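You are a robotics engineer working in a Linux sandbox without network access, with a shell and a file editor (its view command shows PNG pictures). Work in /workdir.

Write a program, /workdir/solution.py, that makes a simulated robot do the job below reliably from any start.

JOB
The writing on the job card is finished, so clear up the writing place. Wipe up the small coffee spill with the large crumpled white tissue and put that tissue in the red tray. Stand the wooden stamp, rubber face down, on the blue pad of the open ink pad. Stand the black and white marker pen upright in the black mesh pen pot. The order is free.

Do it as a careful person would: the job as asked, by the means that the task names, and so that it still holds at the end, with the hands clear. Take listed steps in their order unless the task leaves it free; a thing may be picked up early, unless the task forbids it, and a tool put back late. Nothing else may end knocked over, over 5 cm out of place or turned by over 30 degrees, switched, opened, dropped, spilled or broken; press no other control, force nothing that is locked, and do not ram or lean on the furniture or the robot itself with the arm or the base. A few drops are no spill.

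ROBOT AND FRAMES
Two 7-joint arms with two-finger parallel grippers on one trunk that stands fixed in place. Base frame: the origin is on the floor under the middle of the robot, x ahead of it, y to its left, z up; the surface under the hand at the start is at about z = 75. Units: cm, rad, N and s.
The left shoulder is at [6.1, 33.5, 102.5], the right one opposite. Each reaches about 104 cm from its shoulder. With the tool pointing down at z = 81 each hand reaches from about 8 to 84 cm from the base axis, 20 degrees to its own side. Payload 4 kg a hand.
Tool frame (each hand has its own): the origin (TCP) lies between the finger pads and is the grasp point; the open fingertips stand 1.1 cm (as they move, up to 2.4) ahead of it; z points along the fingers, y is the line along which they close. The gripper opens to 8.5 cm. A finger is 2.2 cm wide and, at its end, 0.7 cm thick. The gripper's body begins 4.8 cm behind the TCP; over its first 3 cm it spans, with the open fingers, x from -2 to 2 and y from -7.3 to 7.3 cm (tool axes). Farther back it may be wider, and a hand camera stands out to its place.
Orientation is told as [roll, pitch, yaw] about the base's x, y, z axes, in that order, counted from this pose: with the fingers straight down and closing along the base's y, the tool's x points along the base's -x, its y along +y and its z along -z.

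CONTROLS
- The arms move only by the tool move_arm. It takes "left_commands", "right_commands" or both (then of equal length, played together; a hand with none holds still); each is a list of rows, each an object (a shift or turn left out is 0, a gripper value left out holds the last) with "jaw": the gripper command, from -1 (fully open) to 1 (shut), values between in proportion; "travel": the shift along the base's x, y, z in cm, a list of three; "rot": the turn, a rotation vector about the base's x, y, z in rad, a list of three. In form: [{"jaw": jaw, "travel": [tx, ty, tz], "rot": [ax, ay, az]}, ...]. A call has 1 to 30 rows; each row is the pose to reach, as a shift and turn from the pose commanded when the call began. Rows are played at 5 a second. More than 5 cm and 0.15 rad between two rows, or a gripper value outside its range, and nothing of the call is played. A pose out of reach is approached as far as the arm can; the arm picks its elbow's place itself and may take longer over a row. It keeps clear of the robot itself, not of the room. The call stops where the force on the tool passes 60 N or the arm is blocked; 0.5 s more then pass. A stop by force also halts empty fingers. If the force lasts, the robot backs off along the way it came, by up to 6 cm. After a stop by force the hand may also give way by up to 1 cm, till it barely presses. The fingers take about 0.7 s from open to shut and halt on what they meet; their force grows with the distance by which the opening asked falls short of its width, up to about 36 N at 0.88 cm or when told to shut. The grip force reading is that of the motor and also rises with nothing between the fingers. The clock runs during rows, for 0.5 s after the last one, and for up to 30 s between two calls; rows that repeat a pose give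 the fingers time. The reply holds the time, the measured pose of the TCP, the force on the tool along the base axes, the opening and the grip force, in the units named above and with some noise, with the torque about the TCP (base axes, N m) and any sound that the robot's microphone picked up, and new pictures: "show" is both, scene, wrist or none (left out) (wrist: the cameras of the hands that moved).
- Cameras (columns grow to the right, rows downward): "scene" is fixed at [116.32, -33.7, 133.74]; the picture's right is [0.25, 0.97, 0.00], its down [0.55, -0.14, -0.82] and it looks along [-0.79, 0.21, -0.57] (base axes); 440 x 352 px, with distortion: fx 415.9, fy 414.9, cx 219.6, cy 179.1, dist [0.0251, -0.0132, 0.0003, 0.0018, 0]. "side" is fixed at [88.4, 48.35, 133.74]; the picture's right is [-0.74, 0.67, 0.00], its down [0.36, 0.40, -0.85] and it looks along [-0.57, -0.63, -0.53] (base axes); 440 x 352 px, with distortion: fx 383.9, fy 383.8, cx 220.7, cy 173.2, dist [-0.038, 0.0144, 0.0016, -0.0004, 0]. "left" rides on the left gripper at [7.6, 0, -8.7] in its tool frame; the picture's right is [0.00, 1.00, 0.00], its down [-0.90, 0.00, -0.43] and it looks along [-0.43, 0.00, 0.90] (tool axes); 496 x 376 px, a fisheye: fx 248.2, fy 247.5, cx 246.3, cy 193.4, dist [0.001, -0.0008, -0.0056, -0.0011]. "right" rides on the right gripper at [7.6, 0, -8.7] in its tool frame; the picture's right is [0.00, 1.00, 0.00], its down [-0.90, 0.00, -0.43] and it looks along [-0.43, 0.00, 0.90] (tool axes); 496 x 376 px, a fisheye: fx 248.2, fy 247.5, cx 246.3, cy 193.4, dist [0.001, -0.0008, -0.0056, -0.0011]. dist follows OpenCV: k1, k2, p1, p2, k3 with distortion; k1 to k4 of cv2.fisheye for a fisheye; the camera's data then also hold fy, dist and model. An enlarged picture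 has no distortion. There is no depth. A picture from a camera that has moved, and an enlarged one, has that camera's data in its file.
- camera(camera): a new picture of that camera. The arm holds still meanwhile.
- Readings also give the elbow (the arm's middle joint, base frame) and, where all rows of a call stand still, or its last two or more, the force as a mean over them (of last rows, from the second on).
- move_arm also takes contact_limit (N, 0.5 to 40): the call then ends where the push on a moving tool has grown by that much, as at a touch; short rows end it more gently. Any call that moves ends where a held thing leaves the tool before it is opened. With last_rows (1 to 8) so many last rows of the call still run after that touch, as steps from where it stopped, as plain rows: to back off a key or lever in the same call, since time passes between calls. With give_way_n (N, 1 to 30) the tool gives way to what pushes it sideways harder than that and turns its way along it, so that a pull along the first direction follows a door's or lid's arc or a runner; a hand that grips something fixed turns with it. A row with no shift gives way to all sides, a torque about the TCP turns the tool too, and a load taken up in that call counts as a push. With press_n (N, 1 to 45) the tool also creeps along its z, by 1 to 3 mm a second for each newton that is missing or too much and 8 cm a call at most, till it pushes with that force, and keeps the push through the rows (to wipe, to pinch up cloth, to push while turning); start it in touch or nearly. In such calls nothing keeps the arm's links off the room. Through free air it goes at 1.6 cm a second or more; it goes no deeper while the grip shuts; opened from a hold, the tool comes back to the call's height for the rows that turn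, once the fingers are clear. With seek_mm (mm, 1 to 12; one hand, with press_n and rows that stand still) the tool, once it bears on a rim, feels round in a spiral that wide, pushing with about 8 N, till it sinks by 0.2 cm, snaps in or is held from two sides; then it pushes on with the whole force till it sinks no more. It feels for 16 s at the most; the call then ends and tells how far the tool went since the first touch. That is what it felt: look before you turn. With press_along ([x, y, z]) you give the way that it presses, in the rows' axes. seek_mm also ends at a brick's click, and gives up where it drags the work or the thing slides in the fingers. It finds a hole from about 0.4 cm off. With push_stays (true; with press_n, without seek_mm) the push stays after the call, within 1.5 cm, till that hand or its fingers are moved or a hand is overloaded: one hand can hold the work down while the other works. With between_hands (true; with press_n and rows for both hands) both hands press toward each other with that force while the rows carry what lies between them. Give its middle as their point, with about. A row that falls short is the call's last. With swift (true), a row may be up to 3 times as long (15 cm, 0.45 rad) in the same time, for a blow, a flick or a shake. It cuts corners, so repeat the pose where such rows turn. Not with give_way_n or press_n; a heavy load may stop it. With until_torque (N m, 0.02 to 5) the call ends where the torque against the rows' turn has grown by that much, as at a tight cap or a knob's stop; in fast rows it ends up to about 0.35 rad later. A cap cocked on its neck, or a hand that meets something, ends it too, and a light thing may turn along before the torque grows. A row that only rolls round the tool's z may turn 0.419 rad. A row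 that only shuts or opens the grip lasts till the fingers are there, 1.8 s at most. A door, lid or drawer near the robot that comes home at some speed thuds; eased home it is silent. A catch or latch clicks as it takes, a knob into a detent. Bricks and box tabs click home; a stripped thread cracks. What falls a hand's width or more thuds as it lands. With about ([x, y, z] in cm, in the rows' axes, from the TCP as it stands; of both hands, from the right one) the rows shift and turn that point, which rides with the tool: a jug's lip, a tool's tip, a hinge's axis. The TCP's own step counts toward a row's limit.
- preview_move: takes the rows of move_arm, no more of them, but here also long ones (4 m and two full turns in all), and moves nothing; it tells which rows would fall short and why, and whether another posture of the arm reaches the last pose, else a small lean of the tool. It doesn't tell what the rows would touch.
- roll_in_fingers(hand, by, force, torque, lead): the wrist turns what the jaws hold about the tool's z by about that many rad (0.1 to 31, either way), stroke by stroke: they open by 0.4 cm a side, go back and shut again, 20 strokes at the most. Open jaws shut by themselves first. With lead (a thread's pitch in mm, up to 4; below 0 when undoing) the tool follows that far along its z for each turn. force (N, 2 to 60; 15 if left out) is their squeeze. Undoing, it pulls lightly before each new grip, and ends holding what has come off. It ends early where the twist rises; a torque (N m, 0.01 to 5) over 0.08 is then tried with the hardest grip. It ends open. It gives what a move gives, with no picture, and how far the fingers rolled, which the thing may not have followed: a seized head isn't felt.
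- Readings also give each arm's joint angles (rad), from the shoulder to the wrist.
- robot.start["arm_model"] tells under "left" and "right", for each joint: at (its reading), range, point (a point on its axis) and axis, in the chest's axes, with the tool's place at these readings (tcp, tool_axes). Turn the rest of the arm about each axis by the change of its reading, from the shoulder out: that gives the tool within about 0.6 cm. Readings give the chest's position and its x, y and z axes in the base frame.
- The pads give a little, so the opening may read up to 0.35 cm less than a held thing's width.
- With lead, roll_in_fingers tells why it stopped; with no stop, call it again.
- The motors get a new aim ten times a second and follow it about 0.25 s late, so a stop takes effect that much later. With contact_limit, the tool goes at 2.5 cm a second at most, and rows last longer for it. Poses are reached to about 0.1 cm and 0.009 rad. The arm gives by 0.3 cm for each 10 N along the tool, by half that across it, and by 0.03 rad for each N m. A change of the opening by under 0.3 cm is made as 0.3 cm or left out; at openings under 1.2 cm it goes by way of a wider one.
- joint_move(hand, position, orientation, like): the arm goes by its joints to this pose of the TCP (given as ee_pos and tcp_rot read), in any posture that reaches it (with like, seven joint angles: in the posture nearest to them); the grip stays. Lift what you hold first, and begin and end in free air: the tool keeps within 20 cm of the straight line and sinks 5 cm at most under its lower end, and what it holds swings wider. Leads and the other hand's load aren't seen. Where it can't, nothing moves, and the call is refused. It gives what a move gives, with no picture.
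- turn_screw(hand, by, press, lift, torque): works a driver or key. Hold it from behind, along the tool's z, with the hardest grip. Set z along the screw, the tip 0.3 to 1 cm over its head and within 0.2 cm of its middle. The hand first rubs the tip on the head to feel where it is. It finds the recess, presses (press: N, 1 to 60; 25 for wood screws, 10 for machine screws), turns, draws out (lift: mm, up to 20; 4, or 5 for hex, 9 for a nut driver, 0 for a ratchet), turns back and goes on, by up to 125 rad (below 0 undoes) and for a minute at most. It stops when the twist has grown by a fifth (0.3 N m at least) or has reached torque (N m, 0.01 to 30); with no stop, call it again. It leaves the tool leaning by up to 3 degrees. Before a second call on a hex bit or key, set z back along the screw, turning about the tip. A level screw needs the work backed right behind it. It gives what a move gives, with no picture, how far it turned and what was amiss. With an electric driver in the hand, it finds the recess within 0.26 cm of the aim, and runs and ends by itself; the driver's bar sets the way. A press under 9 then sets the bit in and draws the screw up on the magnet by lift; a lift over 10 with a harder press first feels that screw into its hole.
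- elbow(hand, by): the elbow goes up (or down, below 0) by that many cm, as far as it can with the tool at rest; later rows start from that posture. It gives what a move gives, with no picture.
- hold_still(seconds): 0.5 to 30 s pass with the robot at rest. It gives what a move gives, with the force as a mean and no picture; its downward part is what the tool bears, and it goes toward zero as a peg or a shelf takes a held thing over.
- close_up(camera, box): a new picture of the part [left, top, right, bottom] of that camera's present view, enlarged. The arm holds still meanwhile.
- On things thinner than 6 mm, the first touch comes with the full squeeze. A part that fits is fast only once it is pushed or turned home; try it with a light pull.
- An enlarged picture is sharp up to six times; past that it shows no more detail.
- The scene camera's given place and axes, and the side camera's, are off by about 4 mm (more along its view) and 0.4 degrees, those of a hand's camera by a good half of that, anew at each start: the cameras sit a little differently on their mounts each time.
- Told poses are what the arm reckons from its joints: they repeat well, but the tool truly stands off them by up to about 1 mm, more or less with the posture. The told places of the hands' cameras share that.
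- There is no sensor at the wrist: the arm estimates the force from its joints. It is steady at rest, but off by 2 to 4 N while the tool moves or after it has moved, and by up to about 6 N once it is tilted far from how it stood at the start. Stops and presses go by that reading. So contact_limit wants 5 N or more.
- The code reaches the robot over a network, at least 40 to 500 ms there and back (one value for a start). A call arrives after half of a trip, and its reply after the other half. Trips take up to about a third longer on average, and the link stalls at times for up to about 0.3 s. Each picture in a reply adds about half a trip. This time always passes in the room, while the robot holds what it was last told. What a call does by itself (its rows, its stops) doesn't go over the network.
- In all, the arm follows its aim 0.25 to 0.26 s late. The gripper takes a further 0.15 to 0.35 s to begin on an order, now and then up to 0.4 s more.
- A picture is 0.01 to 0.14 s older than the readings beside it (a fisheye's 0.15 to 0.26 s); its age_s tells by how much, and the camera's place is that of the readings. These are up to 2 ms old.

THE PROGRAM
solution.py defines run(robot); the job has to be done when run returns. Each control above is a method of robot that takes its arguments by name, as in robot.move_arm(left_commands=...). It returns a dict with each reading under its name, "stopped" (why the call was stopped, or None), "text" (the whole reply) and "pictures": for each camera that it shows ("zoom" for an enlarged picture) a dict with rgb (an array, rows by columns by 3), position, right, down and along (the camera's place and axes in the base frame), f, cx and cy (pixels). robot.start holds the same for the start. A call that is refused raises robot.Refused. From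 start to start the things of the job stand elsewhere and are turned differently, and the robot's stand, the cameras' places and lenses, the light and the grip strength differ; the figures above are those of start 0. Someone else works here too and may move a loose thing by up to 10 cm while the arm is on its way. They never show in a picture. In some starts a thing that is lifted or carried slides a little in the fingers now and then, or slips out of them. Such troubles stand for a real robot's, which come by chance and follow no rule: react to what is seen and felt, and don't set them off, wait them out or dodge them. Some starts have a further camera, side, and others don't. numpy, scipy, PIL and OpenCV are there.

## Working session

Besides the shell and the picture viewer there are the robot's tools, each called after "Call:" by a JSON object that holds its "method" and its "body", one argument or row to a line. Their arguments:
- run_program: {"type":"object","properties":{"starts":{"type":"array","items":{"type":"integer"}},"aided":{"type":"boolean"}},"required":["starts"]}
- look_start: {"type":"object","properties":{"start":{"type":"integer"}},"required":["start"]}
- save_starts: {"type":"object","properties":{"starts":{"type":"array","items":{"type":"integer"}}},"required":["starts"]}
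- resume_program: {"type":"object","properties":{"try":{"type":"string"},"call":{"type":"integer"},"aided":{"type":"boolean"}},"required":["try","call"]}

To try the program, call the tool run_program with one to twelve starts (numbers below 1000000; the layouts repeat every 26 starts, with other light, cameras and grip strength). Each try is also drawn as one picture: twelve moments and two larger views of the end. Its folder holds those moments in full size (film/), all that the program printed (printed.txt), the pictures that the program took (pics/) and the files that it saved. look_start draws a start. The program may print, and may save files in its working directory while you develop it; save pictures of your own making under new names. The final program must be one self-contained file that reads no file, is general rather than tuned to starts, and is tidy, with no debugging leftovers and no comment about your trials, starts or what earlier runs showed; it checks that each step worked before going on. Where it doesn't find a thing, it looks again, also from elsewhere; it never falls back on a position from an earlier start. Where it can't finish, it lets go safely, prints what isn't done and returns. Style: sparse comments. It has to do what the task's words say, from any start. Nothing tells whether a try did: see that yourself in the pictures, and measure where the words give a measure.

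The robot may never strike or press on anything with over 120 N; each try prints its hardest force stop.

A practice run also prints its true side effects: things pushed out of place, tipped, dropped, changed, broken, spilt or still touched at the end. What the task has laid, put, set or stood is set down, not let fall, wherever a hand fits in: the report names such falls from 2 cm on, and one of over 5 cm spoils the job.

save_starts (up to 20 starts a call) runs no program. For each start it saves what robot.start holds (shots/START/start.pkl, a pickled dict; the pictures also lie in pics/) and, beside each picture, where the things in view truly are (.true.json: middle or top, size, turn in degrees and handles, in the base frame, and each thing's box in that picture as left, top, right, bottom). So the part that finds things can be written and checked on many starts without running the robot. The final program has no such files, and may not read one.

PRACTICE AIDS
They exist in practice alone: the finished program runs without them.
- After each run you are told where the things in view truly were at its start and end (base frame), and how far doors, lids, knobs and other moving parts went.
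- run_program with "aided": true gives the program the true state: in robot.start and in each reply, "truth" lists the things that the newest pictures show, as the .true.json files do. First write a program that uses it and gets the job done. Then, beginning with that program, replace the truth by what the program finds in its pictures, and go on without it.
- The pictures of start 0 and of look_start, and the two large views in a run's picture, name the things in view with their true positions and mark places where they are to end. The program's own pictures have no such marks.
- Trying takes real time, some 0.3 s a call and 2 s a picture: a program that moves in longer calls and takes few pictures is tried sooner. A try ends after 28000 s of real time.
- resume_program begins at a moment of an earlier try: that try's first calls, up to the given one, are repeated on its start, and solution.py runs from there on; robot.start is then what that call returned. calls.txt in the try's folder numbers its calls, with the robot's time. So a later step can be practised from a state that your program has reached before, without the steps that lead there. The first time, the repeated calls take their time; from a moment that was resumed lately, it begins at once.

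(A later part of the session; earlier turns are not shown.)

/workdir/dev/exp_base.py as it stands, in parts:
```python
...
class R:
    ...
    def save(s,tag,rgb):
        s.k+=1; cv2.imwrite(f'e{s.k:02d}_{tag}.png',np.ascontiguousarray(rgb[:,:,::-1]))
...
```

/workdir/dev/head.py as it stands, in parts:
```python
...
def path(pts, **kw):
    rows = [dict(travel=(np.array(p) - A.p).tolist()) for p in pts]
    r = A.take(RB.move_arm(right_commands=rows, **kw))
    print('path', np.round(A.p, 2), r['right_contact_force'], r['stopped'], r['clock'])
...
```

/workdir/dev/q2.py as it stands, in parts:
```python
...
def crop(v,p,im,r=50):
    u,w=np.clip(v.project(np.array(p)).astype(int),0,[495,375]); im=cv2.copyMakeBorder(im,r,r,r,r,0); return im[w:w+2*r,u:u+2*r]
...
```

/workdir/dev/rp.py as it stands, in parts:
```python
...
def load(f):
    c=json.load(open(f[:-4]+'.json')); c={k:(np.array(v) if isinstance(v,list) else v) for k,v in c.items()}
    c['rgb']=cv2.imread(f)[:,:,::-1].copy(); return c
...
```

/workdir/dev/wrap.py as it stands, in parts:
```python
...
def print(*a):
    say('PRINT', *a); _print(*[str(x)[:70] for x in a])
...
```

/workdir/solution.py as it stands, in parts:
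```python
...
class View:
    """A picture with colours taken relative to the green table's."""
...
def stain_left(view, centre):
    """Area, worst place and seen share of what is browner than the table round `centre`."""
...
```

View /workdir/dev/end045.png

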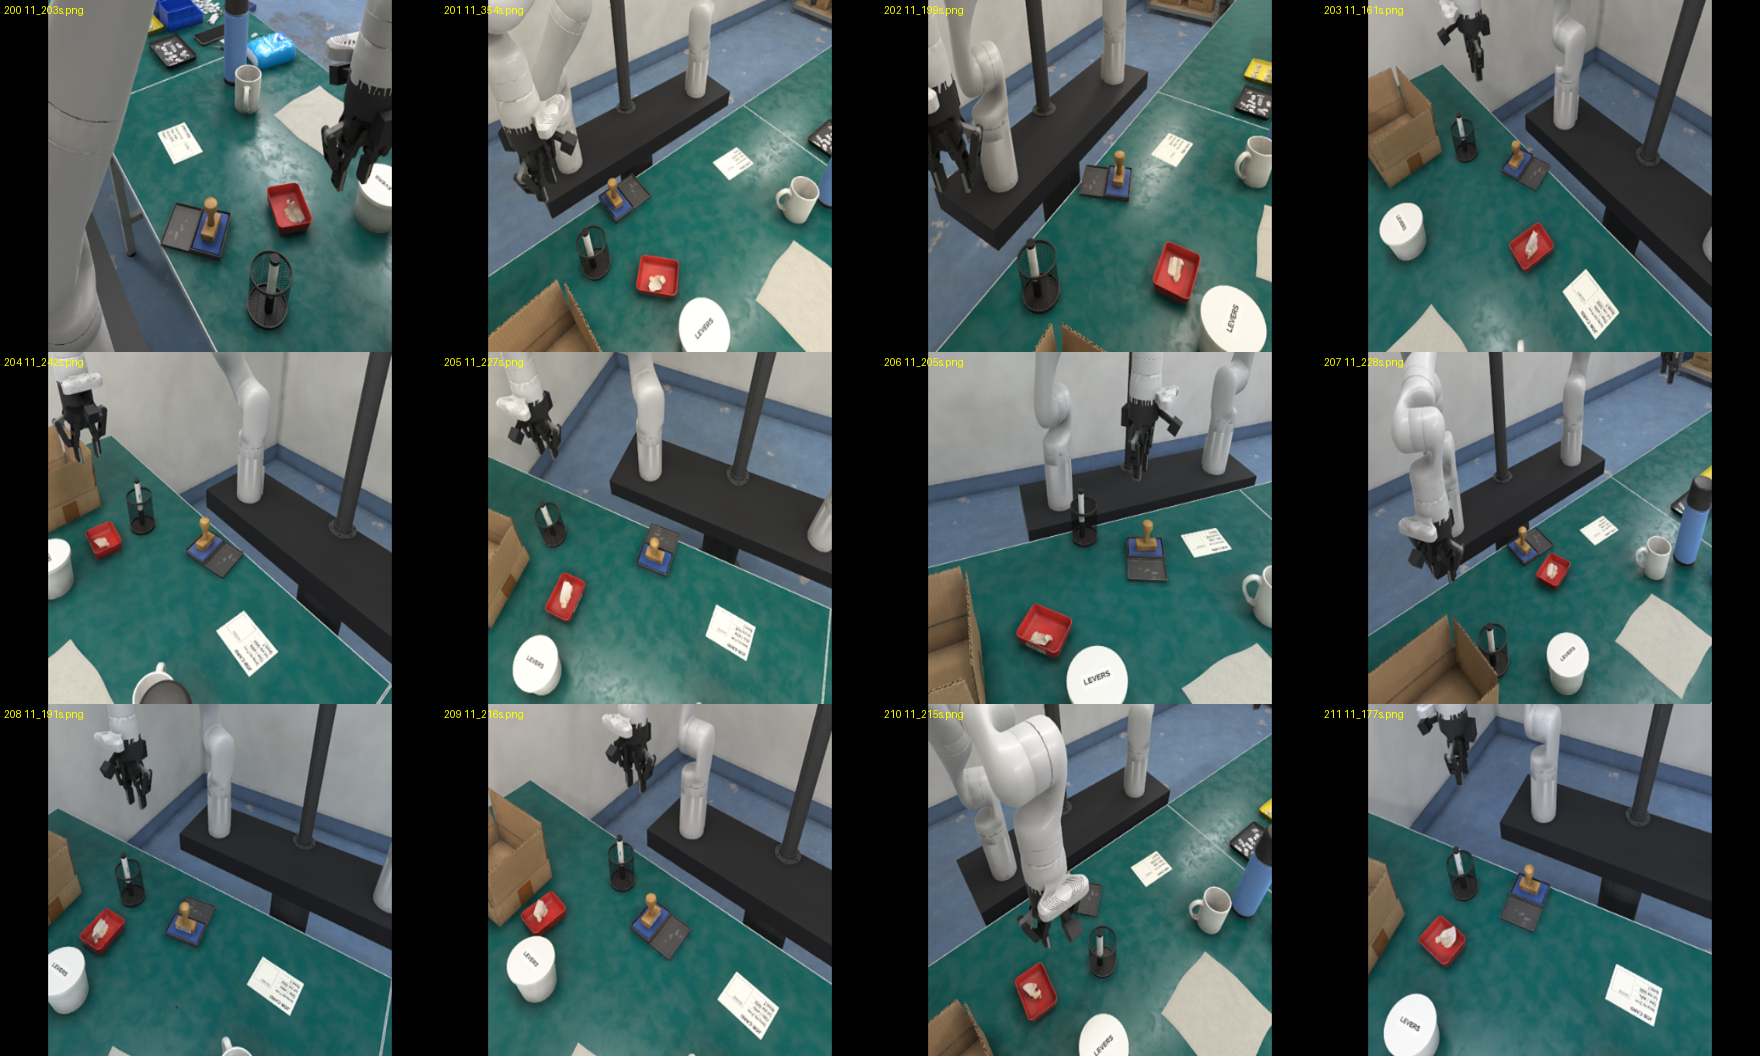

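View /workdir/runs/045_start201/film.png

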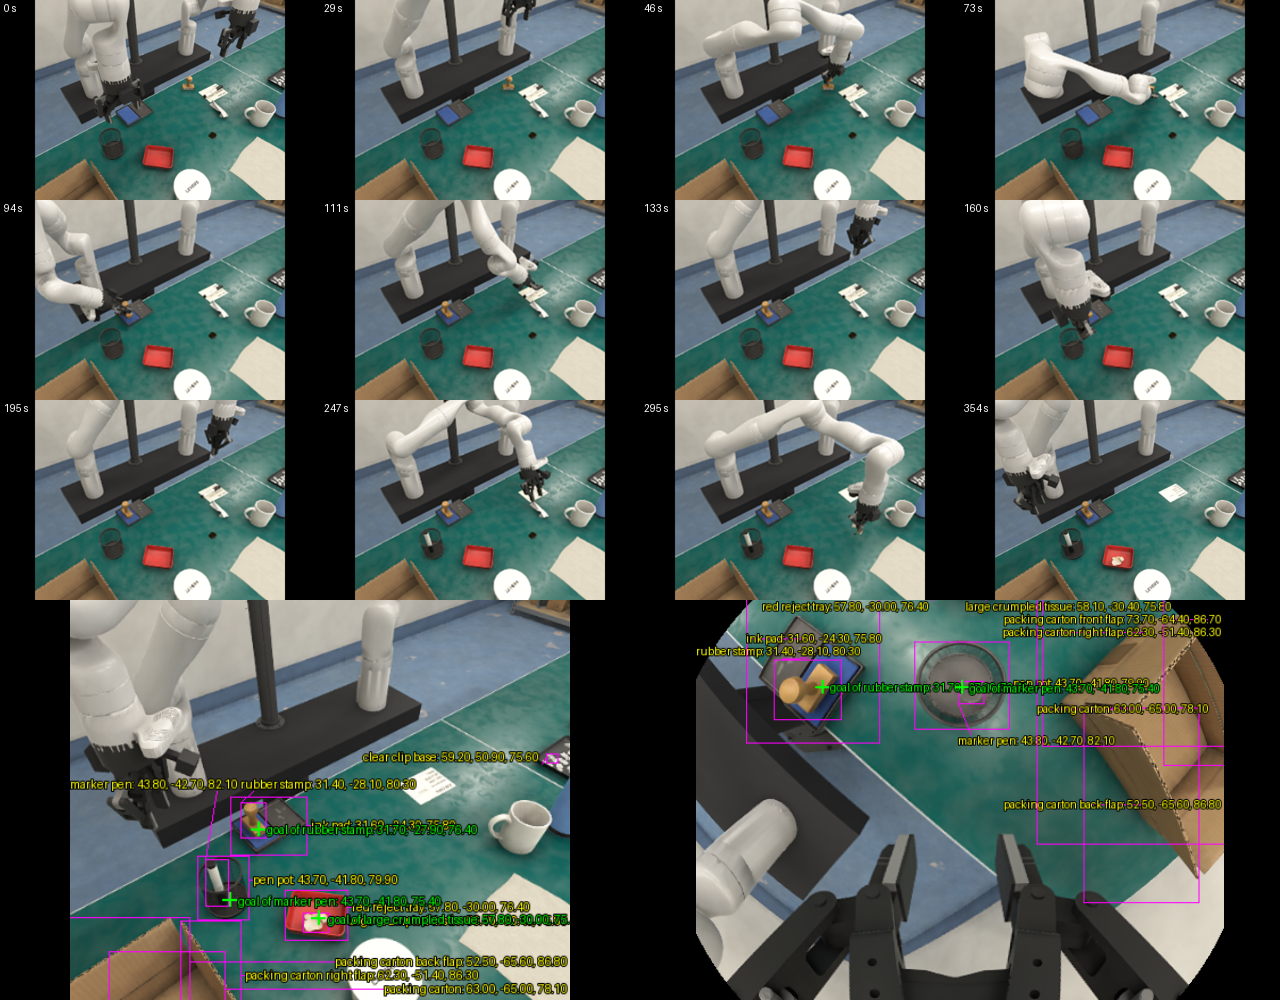

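```bash
cd /workdir/runs && ls 045_start208/pics | tail -40 | tr '\n' ' '; python3 - <<'E'
from PIL import Image, ImageDraw
import glob
f=sorted(glob.glob('045_start208/film/*.png'))
a=Image.open(f[0]).convert('RGB'); b=Image.open(f[-1]).convert('RGB')
box=(196,300,316,390)
s=Image.new('RGB',(1440,540))
s.paste(a.crop(box).resize((720,540),Image.BICUBIC),(0,0)); s.paste(b.crop(box).resize((720,540),Image.BICUBIC),(720,0))
s.save('/workdir/dev/v.png')
E
sed -n '/^def stain_left/,/^def tissue_in_tray/p' /workdir/solution.py; sed -n '/def wipe/,/def tissue_to/p' /workdir/solution.py | head -120
```

```text
028_right.json 028_right.png 031_right.json 031_right.png 032_right.json 032_right.png 040_right.json 040_right.png 043_right.json 043_right.png 050_right.json 050_right.png 052_right.json 052_right.png 053_right.json 053_right.png 056_right.json 056_right.png 058_right.json 058_right.png 064_right.json 064_right.png 075_right.json 075_right.png 076_right.json 076_right.png 086_right.json 086_right.png 088_right.json 088_right.png 090_right.json 090_right.png 096_right.json 096_right.png 097_right.json 097_right.png 098_right.json 098_right.png 099_right.json 099_right.png def stain_left(view, centre):
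    """Area, worst place and seen share of what is browner than the table round `centre`."""
    grid = Grid.around(centre, 8, 0.1)
    points = grid.points(TABLE)
    rgb, seen = view.sample(view.rgb, points)
    others = np.maximum.reduce([view.sample(view.maps[name], points)[0] for name in ("red", "blue", "pale", "soaked")])
    seen &= cv2.dilate((others > 0.5).astype(np.uint8), grid.disc(0.6)) == 0
    if not seen.any():
        return 0.0, centre, 0.0
    distance = np.hypot(grid.x - centre[0], grid.y - centre[1])
    brown = ndimage.gaussian_filter(np.log(rgb[..., 1] / rgb[..., 2]), 1.5)
    brown -= np.median(brown[seen])
    stain = seen & (distance < 5.5) & (brown > 0.05)
    worst = points.reshape(-1, 3)[ndimage.gaussian_filter(stain * brown ** 2, 8).argmax()] if stain.any() else centre
    return float(stain.sum() * grid.step ** 2), worst, float(seen[distance < 3].mean())


def tissue_in_tray(view, tray):
    def wipe_and_bin(self):
        self.spill = self.spill or self.search("spill")
        self.take("tissue", lambda tissue: tissue_holds(tissue, self.things.get("tray")), "tray" if self.wiped else "spill", 5.0)
        if not self.wiped:
            self.wipe()
        self.arm.feel(self.bring("tray"))
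        self.check_hold()
        self.arm.grip(4.0)
        self.hold = None
        self.things["tissue"] = Thing(self.things["tray"].at + 1.4 * UP)
        with suppress(Setback):
            self.shed()

    def wipe(self):
        """Rubs the tissue over the spill, a little lower each time, till the table looks clean."""
        spill, foot = self.spill, self.hold.foot.copy()
        yaw = min(YAWS, key=lambda yaw: abs(yaw - self.arm.pose[3]) + sum(
            self.cost(pose_at(spill.at + beyond * heading(yaw), yaw, 0, foot)) for beyond in (-3, 3)))
        along, across = heading(yaw), heading(yaw + np.pi / 2)
        phases = np.linspace(0, 2 * np.pi, 31)[1:, None]
        aim = spill.at
        for count in range(7):
            centre = pose_at(aim, yaw, 0, foot)
            self.travel(shifted(centre, 5 * UP))
            self.check_hold()
            self.soaked = True
            self.arm.move(centre, stride=1.5)
            for length, width in ((2.5, 2.0), (1.0, 1.5), (2.0, 3.0)):
                self.arm.must_play([shifted(centre, shift) for shift in length * np.sin(2 * phases) * along + width * np.sin(3 * phases) * across])
            self.hold.foot = foot.copy()
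            foot[2] = max(foot[2] - 0.4, 2.7)
            self.rise(5, 2.0)
            aim = self.find_stain(0.1 + 0.2 * count ** 1.5)
            if aim is None:
                self.wiped = True
                return
        raise Setback("the spill does not come off")

    def find_stain(self, allowed):
        """Where coffee is left, if anywhere. Glare can hide a drop, so it looks from two sides."""
        spill = self.spill
        poses = [np.r_[spill.at + turn(yaw) @ (2, side, height), yaw, 0] for yaw in YAWS for side in (-9, 9) for height in (14, 18, 22)]
        for _ in range(2):
            options = [(pose[2] - TABLE + 6 * abs(pose[3] - self.arm.pose[3]) + self.cost(pose, True), pose, [pose]) for pose in poses]
            view = self.travel(self.first_in_reach(options))
            area, worst, seen = stain_left(self.past_load(view), spill.at)
            if area > allowed or seen < 0.7:
                return worst
            poses = [pose for pose in poses if apart(pose[:3] + axes(pose) @ CAMERA, view.camera["position"]) > 13]
        return None

    def shed(self):
        """Draws the open hand off the tissue. If that clings to a finger, stirs it off on the tray's floor."""
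        tray, pose = self.things["tray"], self.arm.pose
        floor = pose_at(tray.at + 0.55 * UP, pose[3], pose[4], (0, 0, 2.3))
        over = shifted(floor, 5.5 * UP)
        ways = [(abs(bearing) + 2 * up, shifted(over, (7 + 2.5 * abs(bearing)) * heading(pose[3] + bearing) + up * UP))
                for bearing in (0, -0.7, 0.7, -1.4, 1.4) for up in (0, 4)]
        away = min(ways, key=lambda way: way[0] + self.cost(way[1], True))[1]
        phases = np.linspace(0, 4 * np.pi, 17)[1:]
        stir = [turn(tray.yaw) @ (2.5 * np.sin(phase), 0.7 * np.sin(2 * phase), 0) for phase in phases]
        for lower in (0, 0.1, 0.2, 0.3, 0.3):
            risen = np.r_[self.arm.pose[:2], over[2:]]
            if tissue_in_tray(self.arm.move(risen, away, stride=1.5, look=True), tray):
                return
            self.arm.move(shifted(away, 2 * UP), shifted(over, 2 * UP), stride=2.0)
            self.arm.feel(shifted(floor, -lower * UP))
            self.arm.must_play([shifted(self.arm.aim, shift) for shift in stir], 2 + 1.5 * np.cos(phases))

    def tissue_is_in_tray(self):
        return self.wiped and tissue_in_tray(*self.inspect("tray", 3, 16))

    # The whole

    def attempt(self, work, is_done, done=False):
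        """Works till the check passes. The check comes first for what is done already or has slipped from the fingers."""
        for count in range(8):
            try:
                if not done:
                    work()
                    done = True
                if is_done():
                    return True
                done = False
            except Setback as setback:
                print("Setback:", setback)
                with suppress(Setback):
                    done |= self.recover(setback)
                    if self.hold and count % 3 == 2:
                        self.put_back()
        for release in (self.put_back, lambda: self.let_go(6.0)):
            with suppress(Setback):
                if self.hold:
                    release()
        return False

    def marker_first(self):
        """Whether the stamp would be more in the way of the marker's grip on its pad than where it is."""
        stamp, pad, marker = (self.things.get(name) for name in ("stamp", "pad", "marker"))
        if not (stamp and pad and marker):
            return False
        costs = []
        for self.things["stamp"] in (Thing(pad.at + STAMP_KNOB * UP), stamp):
            costs.append(min(map(self.hold_cost, marker_holds(marker))))
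        return costs[0] > costs[1] + 0.5

    def run(self):
        self.prepare()
        tasks = [("the stamp is not on the ink pad", self.place_stamp, self.stamp_is_on_pad),
                 ("the marker is not in the pen pot", self.place_marker, self.marker_is_in_pot)]
        if self.marker_first():
            tasks.reverse()
        tasks.append(("the tissue is not in the tray", self.wipe_and_bin, self.tissue_is_in_tray))
        done = [self.attempt(work, is_done) for _, work, is_done in tasks]
        done[:2] = [was and self.attempt(work, is_done, was) for was, (_, work, is_done) in zip(done, tasks[:2])]
        with suppress(Setback):
            self.arm.move(np.r_[self.arm.pose[:2], max(self.arm.pose[2], TABLE + 22), self.arm.pose[3:]])
        return [task[0] for task, was in zip(tasks, done) if not was] + ["the spill is not wiped up"] * (not self.wiped)
```

View /workdir/dev/v.png

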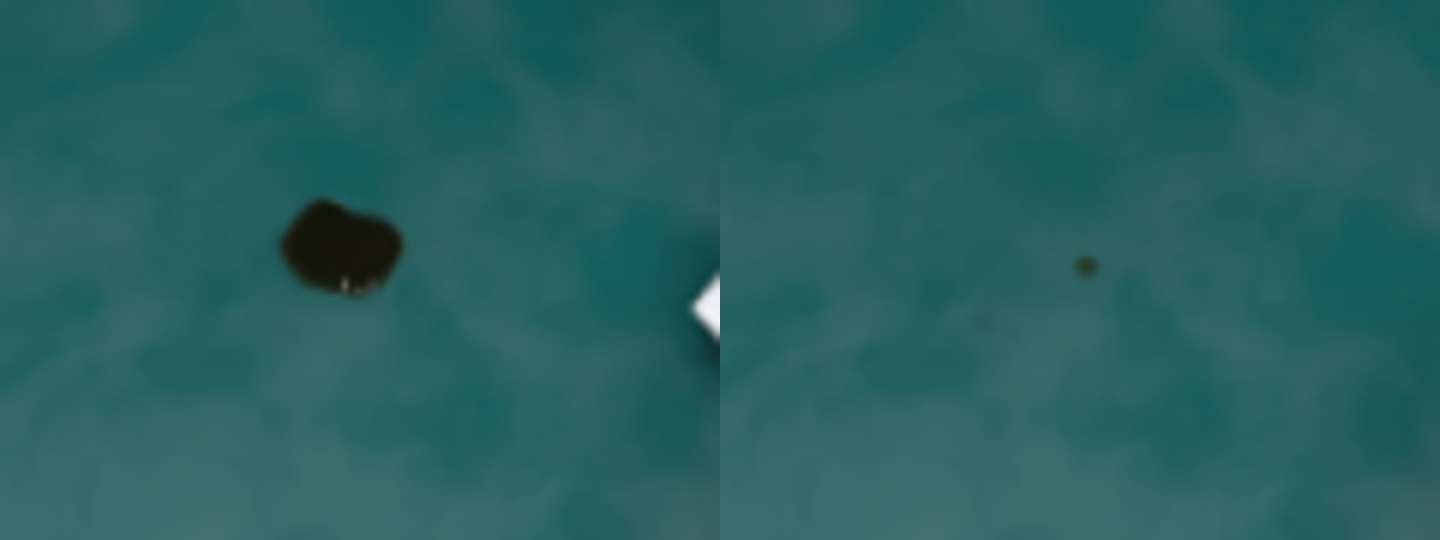

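```bash
cd /workdir/runs/045_start208 && cat calls.txt | sed -n '40,75p' | tr '\n' ';'; ls pics | tr '\n' ' '; cat pics/075_right.json; sed -n '/^class View/,/^def /p' /workdir/solution.py | head -90
```

```text
40 91.2 s move_arm;41 92.8 s preview_move;42 96.3 s move_arm;43 100.1 s move_arm;44 101.1 s move_arm;45 103.7 s move_arm;46 106.3 s move_arm;47 107.5 s move_arm;48 110.5 s move_arm;49 112.0 s move_arm;50 118.6 s move_arm;51 125.2 s move_arm;52 131.9 s move_arm;53 133.1 s move_arm;54 133.3 s preview_move;55 135.5 s move_arm;56 137.7 s move_arm;57 139.2 s move_arm;58 145.9 s move_arm;59 152.5 s move_arm;60 159.2 s move_arm;61 160.5 s move_arm;62 160.7 s preview_move;63 162.7 s move_arm;64 163.0 s preview_move;65 165.6 s move_arm;66 166.0 s preview_move;67 169.4 s move_arm;68 171.4 s move_arm;69 176.7 s move_arm;70 178.7 s move_arm;71 181.8 s move_arm;72 183.9 s move_arm;73 186.8 s move_arm;74 189.8 s move_arm;75 191.2 s move_arm;000_left.json 000_left.png 000_right.json 000_right.png 000_scene.json 000_scene.png 000_side.json 000_side.png 005_right.json 005_right.png 006_right.json 006_right.png 008_right.json 008_right.png 011_right.json 011_right.png 012_right.json 012_right.png 020_right.json 020_right.png 028_right.json 028_right.png 031_right.json 031_right.png 032_right.json 032_right.png 040_right.json 040_right.png 043_right.json 043_right.png 050_right.json 050_right.png 052_right.json 052_right.png 053_right.json 053_right.png 056_right.json 056_right.png 058_right.json 058_right.png 064_right.json 064_right.png 075_right.json 075_right.png 076_right.json 076_right.png 086_right.json 086_right.png 088_right.json 088_right.png 090_right.json 090_right.png 096_right.json 096_right.png 097_right.json 097_right.png 098_right.json 098_right.png 099_right.json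 099_right.png {"position": [71.03, -19.56, 97.75], "right": [-0.2645, -0.9644, -0.0027], "down": [-0.8733, 0.2382, 0.4251], "along": [-0.4093, 0.1147, -0.9051], "f": 248.2, "cx": 246.3, "cy": 193.4, "fy": 247.5, "dist": [0.001, -0.0008, -0.0056, -0.0011], "model": "fisheye", "age_s": 0.182}class View:
    """A picture with colours taken relative to the green table's."""

    def __init__(self, picture, pose=None, width=None):
        self.camera, self.pose = picture, pose
        self.frame = np.array([picture["right"], picture["down"], picture["along"]], float).T
        rgb = cv2.GaussianBlur(picture["rgb"].astype(np.float32), (0, 0), 0.7) + 2
        r, g, b = rgb.transpose(2, 0, 1)
        green = (g > 1.35 * r) & (g > 0.85 * b) & (g > 25)
        table = np.median(rgb[green], 0) if green.sum() > 200 else np.array([50.0, 110.0, 106.0])
        cast = float(table[2] / table[1] / 0.96)
        r, g, b = r * cast / table[1], g / table[1], b / cast / table[1]
        self.rgb = np.dstack([r, g, b]).astype(np.float32)
        red, blue = r / g, b / g
        neutral = ramp(red, 0.68, 0.88) * ramp(red, 1.45, 1.25) * ramp(blue, 1.3, 1.15)
        self.maps = {
            "table": ramp(red, 0.9, 0.8) * ramp(blue, 1.2, 1.1) * ramp(blue, 0.75, 0.85) * ramp(g, 0.35, 0.5),
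            "blue": ramp(blue, 1.2, 1.4) * ramp(red, 1.1, 0.95),
            "red": ramp(red, 1.4, 1.8) * ramp(blue, 0.68, 0.78),
            "wood": ramp(r / b, 1.25, 1.5) * ramp(red, 0.95, 1.05) * ramp(red, 1.7, 1.55) * ramp(blue, 0.9, 0.82) * ramp(g, 0.25, 0.4),
            "pale": ramp(g, 1.05, 1.45) * ramp(red, 0.84, 0.93) * ramp(r / b, 1.55, 1.35) * ramp(blue, 1.2, 1.1),
            "soaked": ramp(g, 0.55, 0.75) * ramp(red, 0.9, 0.98) * ramp(red, 1.8, 1.55) * ramp(blue, 1.15, 1.05),
            "dark": ramp(g, 1.45, 1.1) * np.maximum(neutral * ramp(r / b, 1.6, 1.35), ramp(g, 0.6, 0.4) * ramp(red, 1.6, 1.3)),
            "warmth": red,
            "stain": ramp(g, 0.95, 0.6) * ramp(red, 0.6, 0.8) * ramp(red, 1.7, 1.5),
        }
        self.maps["tray"] = np.maximum(self.maps["red"], ndimage.binary_fill_holes(self.maps["red"] > 0.5))
        self.clear = self._clear_of_hand(width)

    def _clear_of_hand(self, width):
        rows, columns = self.rgb.shape[:2]
        clear = np.ones((rows, columns), np.uint8)
        if self.pose is None:
            return clear
        v, u = np.mgrid[:rows, :columns]
        clear[np.hypot(u - self.camera["cx"], v - self.camera["cy"]) > 0.98 * self.camera["f"]] = 0
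        tool, tip = axes(self.pose).T, finger_reach(width)
        for side in (-1, 1):
            finger = np.r_[box_corners((-1.35, 1.35), side * (width / 2 + np.array([-0.25, 1.0])), (tip + 0.2, tip - 4.5)),
                           box_corners((-1.5, 1.5), (side * (width / 2 + 1.9),), (tip - 2.5,))]
            links = box_corners((-2, 2.1), side * (width / 2 + np.array([0.0, 2.0, 4.5])), (tip - 4.6, -7.5))
            for part in (finger, links):
                cv2.fillConvexPoly(clear, cv2.convexHull(self.project(self.pose[:3] + part @ tool).astype(np.int32)), 0)
        clear[int(self.project(self.pose[:3] + np.array([0.0, 0.0, -3.8 if width > 3.5 else -2.5]) @ tool)[1]):] = 0
        return clear

    def project(self, points):
        c = self.camera
        x, y, z = np.moveaxis((np.asarray(points, float) - c["position"]) @ self.frame, -1, 0)
        k = c.get("dist", (0, 0, 0, 0, 0))
        if c.get("model") == "fisheye":
            r = np.hypot(x, y) + 1e-9
            t = np.minimum(np.arctan2(r, z), 1.4)
            s = t * t
            scale = t * (1 + s * (k[0] + s * (k[1] + s * (k[2] + s * k[3])))) / r
            x, y = x * scale, y * scale
        else:
            z = np.maximum(z, 1e-3)
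            x, y = x / z, y / z
            s = np.minimum(x * x + y * y, 1.0)
            scale = 1 + s * (k[0] + s * (k[1] + s * k[4]))
            x, y = (x * scale + 2 * k[2] * x * y + k[3] * (s + 2 * x * x),
                    y * scale + 2 * k[3] * x * y + k[2] * (s + 2 * y * y))
        return np.stack([c["cx"] + c["f"] * x, c["cy"] + c.get("fy", c["f"]) * y], -1)

    def sample(self, image, points):
        """Values of an image at a 2-D array of points, and where these are in plain view."""
        pixels = np.clip(self.project(points), -10, 5000).astype(np.float32)
        values = cv2.remap(image, pixels, None, cv2.INTER_LINEAR, borderMode=cv2.BORDER_REPLICATE)
        return values, cv2.remap(self.clear, pixels, None, cv2.INTER_NEAREST) > 0

    def hide(self, spheres):
        """Leaves out what lies behind spheres that ride with the tool."""
        for sphere in spheres:
            centre = self.pose[:3] + axes(self.pose) @ sphere[:3]
            radius = self.camera["f"] * sphere[3] / np.linalg.norm(centre - self.camera["position"])
            cv2.circle(self.clear, tuple(int(c) for c in self.project(centre)), int(radius), 0, -1)


def plan_view(views, colour, grid, z, unseen, least=False):
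```

```bash
cd /workdir/runs/045_start208 && python3 - <<'E'
from PIL import Image, ImageDraw
s=Image.new('RGB',(496*3,376))
for i,n in enumerate(('064','075','076')):
    a=Image.open(f'pics/{n}_right.png').convert('RGB'); ImageDraw.Draw(a).text((4,4),n,fill='yellow'); s.paste(a,(496*i,0))
s.save('/workdir/dev/v.png')
E
cd /workdir/runs; for s in $(seq 200 211); do echo -n "$s: "; awk '{d=$2-p; p=$2; if (d>6.1 && d<7.4 && NR>38) n++} END{print n}' 045_start$s/calls.txt; done
```

```text
200: 6
201: 7
202: 6
203: 3
204: 8
205: 4
206: 6
207: 6
208: 6
209: 6
210: 6
211: 3
```

View /workdir/dev/v.png

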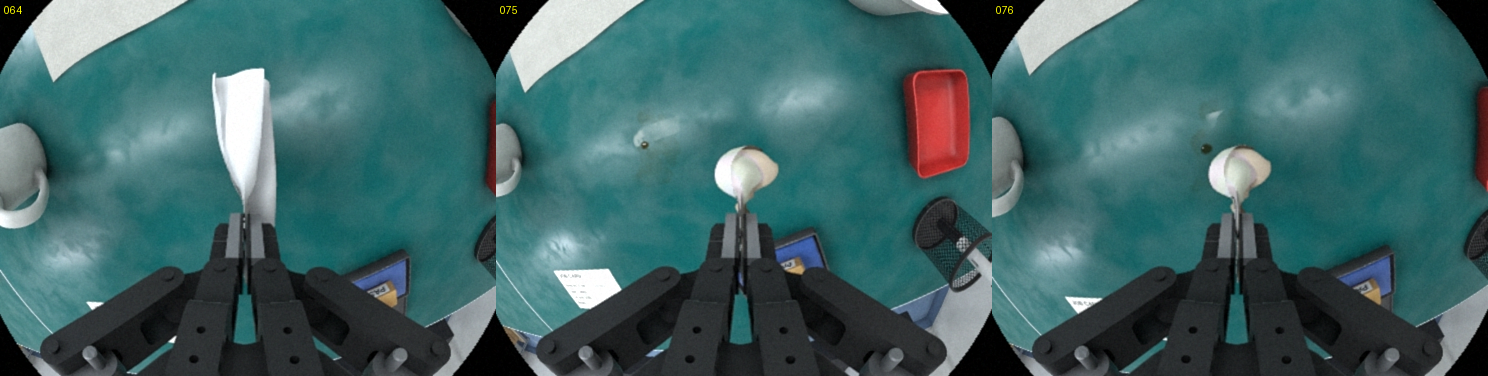

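```bash
cd /workdir/runs/045_start208 && python3 - <<'E'
from PIL import Image, ImageDraw
import sys, json, numpy as np
sys.path.insert(0,'/workdir')
import solution as S
s=Image.new('RGB',(496*3,376))
for i,n in enumerate(('086','088','090')):
    a=Image.open(f'pics/{n}_right.png').convert('RGB'); ImageDraw.Draw(a).text((4,4),n,fill='yellow'); s.paste(a,(496*i,0))
s.save('/workdir/dev/v.png')
for n in ('075','076','086','088'):
    p=json.load(open(f'pics/{n}_right.json')); p['rgb']=np.array(Image.open(f'pics/{n}_right.png').convert('RGB'))
    p={k:(np.array(v) if isinstance(v,list) else v) for k,v in p.items()}
    v=S.View(p)
    print(n,p['position'],S.stain_left(v,np.array([64.,-6.,75.])))
E
grep -n "spill" /workdir/solution.py
```

```text
075 [ 71.03 -19.56  97.75] (1.5600000000000003, array([66.1, -8.1, 75. ]), 1.0)
076 [ 72.17 -12.29  92.67] (1.2200000000000002, array([68.3, -8.7, 75. ]), 0.8586145648312611)
086 [ 71.04 -19.52  97.73] (0.0, array([64., -6., 75.]), 1.0)
088 [71.06  0.68 97.77] (0.0, array([64., -6., 75.]), 0.958436944937833)
2:spill wiped up with the tissue, tissue into the red tray.
297:def find_spill(views, near=None):
300:    spill = match(views, near, [("stain", TABLE), ("table", TABLE)], kernels, 0, 0.72)
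301:    if spill:
302:        grid = Grid.around(spill.at, 2.6, 0.1)
305:            spill.at = grid.points(TABLE)[stain].mean(0)
306:    return spill
836:        self.hold = self.spill = None
849:                "marker": find_marker, "spill": find_spill}[name](views, near)
870:        for name in ("pad", "pot", "tray", "card", "stamp", "marker", "tissue", "spill"):
1196:    # The spill and the tissue
1199:        self.spill = self.spill or self.search("spill")
1200:        self.take("tissue", lambda tissue: tissue_holds(tissue, self.things.get("tray")), "tray" if self.wiped else "spill", 5.0)
1212:        """Rubs the tissue over the spill, a little lower each time, till the table looks clean."""
1213:        spill, foot = self.spill, self.hold.foot.copy()
1215:            self.cost(pose_at(spill.at + beyond * heading(yaw), yaw, 0, foot)) for beyond in (-3, 3)))
1218:        aim = spill.at
1234:        raise Setback("the spill does not come off")
1238:        spill = self.spill
1239:        poses = [np.r_[spill.at + turn(yaw) @ (2, side, height), yaw, 0] for yaw in YAWS for side in (-9, 9) for height in (14, 18, 22)]
1243:            area, worst, seen = stain_left(self.past_load(view), spill.at)
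1315:        return [task[0] for task, was in zip(tasks, done) if not was] + ["the spill is not wiped up"] * (not self.wiped)
```

View /workdir/dev/v.png

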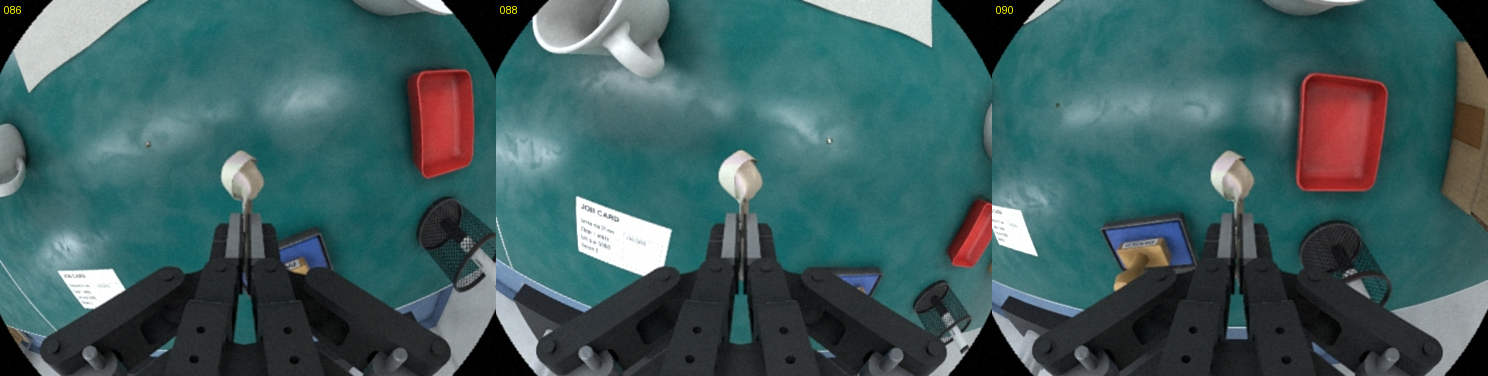

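```bash
cd /workdir/dev && cat rp.py; cat wrap.py; cat build.sh; sed -n '/^class Grid/,/^class /p' p1.py | head -50; grep -n "def past_load" -A10 p3.py
```

```text
import glob,json,pickle,sys
exec(open('/workdir/dev/p1.py').read()+open('/workdir/dev/p2.py').read()+open('/workdir/dev/p3.py').read())
from sheet import sheet
def load(f):
    c=json.load(open(f[:-4]+'.json')); c={k:(np.array(v) if isinstance(v,list) else v) for k,v in c.items()}
    c['rgb']=cv2.imread(f)[:,:,::-1].copy(); return c
def rundir(r): return r if str(r).startswith('/') else glob.glob(f'/workdir/runs/{int(r):03d}_*')[0] if isinstance(r,int) else '/workdir/runs/%03d_start%s'%(int(r.split('_')[0]),r.split('_')[1])
def views(r):
    d=rundir(r); L=pickle.load(open(d+'/log.pkl','rb'))['log']; out=[]
    fs=sorted(glob.glob(d+'/pics/*_right.png'))[1:]; k=0
    for e in L:
        while k<len(fs) and np.linalg.norm(np.array(json.load(open(fs[k][:-4]+'.json'))['position'])-e['position'])>0.03: k+=1
        if k>=len(fs): break
        v=View(load(fs[k]),e['pose'],e['width']); v.log=e; v.n=e['n']; v.file=fs[k]; out.append(v); k+=1
    return out
def startviews(r):
    d=rundir(r); out=[]
    for n in ('left','right','scene','side'):
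        f=d+f'/pics/000_{n}.png'
        if not glob.glob(f): continue
        c=load(f)
        out.append(View(c,np.r_[c['position']+[7.58,0,-8.73],0,0],8.5) if n in('left','right') else View(c))
    return out
def bgr(v): return np.ascontiguousarray(v.camera['rgb'][:,:,::-1])
def tr(v,name,key='centre'):
    for t in v.log['truth']:
        if t['name']==name and key in t: return t
def heightmap(room):
    h=room.solid.sum(2); im=cv2.applyColorMap((h*9).clip(0,255).astype(np.uint8),cv2.COLORMAP_JET)
    return cv2.resize(im,None,fx=5,fy=5,interpolation=cv2.INTER_NEAREST)

def allruns(first=9): return [d for d in sorted(glob.glob('/workdir/runs/*')) if int(d.split('/')[-1][:3])>=first and glob.glob(d+'/log.pkl')]
def picview(f,width):
    c=load(f); R=np.array([c['right'],c['down'],c['along']]).T@np.linalg.inv(np.array([[0,1,0],[-.9,0,-.43],[-.43,0,.9]]).T)
    _,pitch,yaw=Rotation.from_matrix(R@DOWN).as_euler('xyz')
    return View(c,np.r_[c['position']-R@[7.58,0,-8.73],yaw,pitch],width)
class FakeRobot:
    def __init__(s,n): s.start=pickle.load(open(f'/workdir/shots/{n%26}/start.pkl','rb'))
def fakejob(r):
    d=rundir(r); j=Job(FakeRobot(int(d.split('start')[1]))); L=pickle.load(open(d+'/log.pkl','rb'))
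    j.room.solid=np.unpackbits(L['solid'])[:np.prod(L['shape'])].reshape(L['shape']).astype(bool); return j


# ================= dev wrapper
import pickle, time, traceback
LOG = []
DUE = {}; LATE = [False]
NAMES = {'pad': ('ink pad', 'top'), 'tray': ('red reject tray', 'centre'), 'pot': ('pen pot', 'centre'), 'marker': ('marker pen', 'centre'),
         'tissue': ('large crumpled tissue', 'centre'), 'stamp': ('rubber stamp', 'centre')}
STATE = {'truth': [], 'clock': 0, 'seen': {}}
def truth_of(name):
    if name not in NAMES: return None
    n, k = NAMES[name]
    for t in STATE['truth']:
        if t['name'] == n and k in t: return t
def say(*a):
    with open('log.txt', 'a') as f: _print(f"[{STATE['clock']:.0f}|{STATE.get('n',0)}]", *a, file=f)
_print = print
def print(*a):
    say('PRINT', *a); _print(*[str(x)[:70] for x in a])
def fmt(v, d=1): return '(' + ','.join(f'{x:.{d}f}' for x in v) + ')'
class Proxy:
    def __init__(s, robot):
        s._r = robot; s.start = robot.start; s.Refused = robot.Refused
        STATE['truth'] = robot.start.get('truth', [])
    def __getattr__(s, name):
        f = getattr(s._r, name)
        def call(**kw):
            STATE['n'] = STATE.get('n', 0) + 1
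            if STATE['clock'] > 520 or (STATE.get('t0') and STATE['clock'] - STATE['t0'] > 260): raise RuntimeError('dev time limit')
            if STATE.get('job') and STATE['job'].soaked: STATE.setdefault('t0', STATE['clock'])
            job = STATE.get('job'); hn = job and job.hold and job.hold.name
            if name == 'move_arm' and hn and 'drop:' + hn[:2] in SKIP and DUE[hn] > 0 and not (hn == 'tissue' and LATE[0] and not job.wiped):
                rows = kw['right_commands']; k = DUE[hn]; DUE[hn] -= len(rows)
                if DUE[hn] <= 0:
                    r = f(right_commands=rows[:k]); w = r['right_gripper_width']
                    f(right_commands=[{'jaw': 1 - (w + 2) / 4.25}] * 3); r = f(right_commands=[{'jaw': 1}] * 4, show='wrist')
                    say('INJECT drop', hn, r['right_ee_pos'], r['right_gripper_width'], [(t['centre'], t.get('tilt'), t.get('yaw')) for t in r.get('truth', []) if t['name'] == NAMES[hn][0] and 'centre' in t])
                    r['stopped'] = 'the held thing left the tool'
                    return r
            r = f(**kw)
            STATE['clock'] = r.get('clock', STATE['clock'])
            if r.get('truth'):
                STATE['truth'] = r['truth']
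                for nm in NAMES:
                    t = truth_of(nm)
                    if t:
                        c = np.array(t[NAMES[nm][1]]); o = STATE['seen'].get(nm)
                        held = STATE.get('job') and STATE['job'].hold and STATE['job'].hold.name == nm
                        if o is not None and not held and apart(c, o) > 1: say('  TRUTH moved', nm, fmt(o), '->', fmt(c), 'tilt', t.get('tilt'), 'tcp', r.get('right_ee_pos'))
                        STATE['seen'][nm] = None if held else c
            if name == 'move_arm' and r['stopped'] and 'as was asked' not in r['stopped']: say('  stop:', r['stopped'][:80], r['right_ee_pos'], r['right_contact_force'], r['right_gripper_width'])
            if name in ('move_arm', 'joint_move'):
                with open('moves.txt', 'a') as g: _print(STATE['n'], r['clock'], len(kw.get('right_commands', [])), r['right_ee_pos'], r['right_tcp_rot'], r['right_joint angles'], r['right_elbow'], r['right_contact_force'], r['right_gripper_width'], r['right_gripper_force'], '|', ' / '.join(l for l in r['text'].split('\n') if not l.startswith(('left_', 'right_', 'chest', 'clock', 'truth')))[:300], file=g)
            if name == 'preview_move' and 'fall short' in r['text']: say('  preview:', r['text'].split('(', 1)[1][:60])
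            return r
        return call
def patch():
    oview = Arm._view
    def _view(s, reply):
        j = STATE.get('job')
        LOG.append(dict(position=reply['pictures'][s.side]['position'], pose=s.pose, width=s.width, truth=STATE['truth'], n=STATE.get('n'),
                        hold=None if not (j and j.hold) else dict(j.hold.__dict__)))
        return oview(s, reply)
    Arm._view = _view
    ofind = Job.find
    def find(s, name, views, near=None):
        r = ofind(s, name, views, near); t = truth_of(name)
        e = ''
        if r and t:
            e = 'err ' + fmt(r.at[:2] - np.array(t[NAMES[name][1]])[:2]) + (f" {wrap(np.degrees(r.yaw) - t['yaw'], 180):.0f}d" if 'yaw' in t and name != 'pot' else '')
        say('find', name, r and f'{fmt(r.at)} y{np.degrees(r.yaw):.0f} s{r.score:.2f} {r.lying} {fmt(r.size) if r.size[0] else ""}', e)
        return r
    Job.find = find
    ofirst = Job.first_in_reach
    def first(s, options):
        o = ofirst(s, options); c = min((x for x in options if x[1] is o), key=lambda x: x[0])
        say('plan', f'{c[0]:.1f}', *[fmt(p[:3], 0) + fmt(np.degrees(p[3:]), 0) for p in ([c[2][1], c[2][-1]] if len(c[2]) > 3 else c[2][-1:])]); return o
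    Job.first_in_reach = first
    omeasure = Job.measure_hold
    def measure(s, view):
        omeasure(s, view); h = s.hold; R = axes(view.pose); t = truth_of(h.name)
        say('held', h.name, 'w', s.arm.width, 'foot', fmt(view.pose[:3] + R @ h.foot), f'tilt {np.degrees(np.arccos(min(1, (R @ h.attitude)[2, 2]))):.0f}',
            t and f"T {t['centre']} tilt {t.get('tilt')} foot {t.get('foot_top_z')}")
    Job.measure_hold = measure
    for nm in ('stamp_is_on_pad', 'marker_is_in_pot', 'tissue_is_in_tray', 'marker_first'):
        def make(f, nm):
            def g(s):
                r = f(s); t = truth_of(nm.split('_')[0]); say('CHECK', nm, r, t and {k: t[k] for k in ('centre', 'tilt', 'yaw') if k in t}); return r
            return g
        setattr(Job, nm, make(getattr(Job, nm), nm))
    oroom = Job.roomier
    def roomier(s, name, thing, holds_of):
        r = oroom(s, name, thing, holds_of)
        if r: say('ROOMIER', name, fmt(r.at), round(np.degrees(r.yaw)))
        return r
    Job.roomier = roomier
    ogrip = Arm.grip
    def grip(s, w):
        r = ogrip(s, w); say('grip', w, '->', r, 'at', fmt(s.pose[:3], 2)); return r
    Arm.grip = grip
    global held_marker
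    ohm = held_marker
    def held_marker(view, grip, free):
        r = ohm(view, grip, free); say('held_marker', f'{np.degrees(r[0]):.0f} free {free:.1f} -> {np.linalg.norm(r[1] - grip):.1f} s{r[2]:.2f}'); return r
    global stain_left
    ostain = stain_left
    def stain_left(view, centre):
        r = ostain(view, centre); say('stain', f'{r[0]:.2f}', fmt(r[1]), f'{r[2]:.2f}'); return r
    global tissue_in_tray
    otray = tissue_in_tray
    def tissue_in_tray(view, tray):
        r = otray(view, tray); t = truth_of('tissue'); say('in tray?', r, t and (t['centre'], 'local', fmt(tray.local(t['centre'])), 'top', t['top_z'])); return r
    oinit = Job.__init__
    def init(s, robot):
        oinit(s, robot); STATE['job'] = s
    Job.__init__ = init
_run = run
def run(robot):
    patch()
    rng = np.random.default_rng(int(abs(robot.start['right_ee_pos'][0] * 100 + robot.start['left_ee_pos'][1] * 7777)))
    DUE.update(stamp=int(rng.integers(3, 18)), marker=int(rng.integers(14, 27)), tissue=int(rng.integers(4, 14))); LATE[0] = rng.random() < 0.5
    if 'shift' in SKIP:
        oprep = Job.prepare
        def prep(s):
            oprep(s)
            for nm in ('pad', 'pot', 'tray', 'stamp', 'marker', 'tissue'):
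                if s.things[nm]: s.things[nm].at = s.things[nm].at + rng.uniform(6, 10) * heading(rng.uniform(0, 6.28)); s.things[nm].yaw += rng.uniform(-0.5, 0.5)
        Job.prepare = prep
    if 'tissue' in SKIP.split():
        Job.wipe_and_bin = lambda s: None
        Job.tissue_is_in_tray = lambda s: True
    if 'rigid' in SKIP:
        Job.place_stamp = Job.place_marker = lambda s: None
        Job.stamp_is_on_pad = Job.marker_is_in_pot = lambda s: True
    try:
        _run(Proxy(robot))
    except Exception:
        say(traceback.format_exc()); _print('CRASH')
    pickle.dump(dict(log=LOG, solid=np.packbits(STATE['job'].room.solid), shape=STATE['job'].room.solid.shape), open('log.pkl', 'wb'))
#!/bin/bash
# build.sh final | dev [skip...]
cd /workdir/dev
cat p1.py p2.py p3.py > full.py
if [ "$1" = final ]; then cp full.py ../solution.py; else { cat full.py; echo "SKIP='${*:2}'"; cat wrap.py; } > ../solution.py; fi
python3 -m pyflakes full.py 2>/dev/null; python3 -c "import ast;ast.parse(open('../solution.py').read())"; wc -l full.py
class Grid:
    def __init__(self, area, step):
        self.step = step
        self.x, self.y = np.meshgrid(np.arange(area[0], area[1] + step / 2, step),
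                                     np.arange(area[2], area[3] + step / 2, step), indexing="ij")

    @classmethod
    def around(cls, point, radius, step):
        if point is None:
            return cls(WORK_AREA, step)
        return cls((point[0] - radius, point[0] + radius, point[1] - radius, point[1] + radius), step)

    def points(self, z):
        return np.stack([self.x, self.y, np.full_like(self.x, z)], -1)

    def disc(self, radius):
        size = 2 * int(round(radius / self.step)) + 1
        return cv2.getStructuringElement(cv2.MORPH_ELLIPSE, (size, size))

    def patch(self, radius, yaw=0.0):
        """Coordinates of a kernel's cells along and across the direction yaw."""
        line = np.arange(-int(radius / self.step), int(radius / self.step) + 1) * self.step
        x, y = np.meshgrid(line, line, indexing="ij")
        return x * np.cos(yaw) + y * np.sin(yaw), y * np.cos(yaw) - x * np.sin(yaw)


# ---------------------------------------------------------------- pictures

class View:
200:    def past_load(self, view):
201-        if self.hold:
202-            view.hide(self.hold.spheres())
203-        return view
204-
205-    # Moving
206-
207-    def posts(self, load=None):
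208-        """The tall loose things, as x, y, radius and top."""
209-        pot, stamp = self.things.get("pot"), self.things.get("stamp")
210-        posts = [(*pot.at[:2], POT_RADIUS + 0.3, POT_RIM)] if pot else []
```

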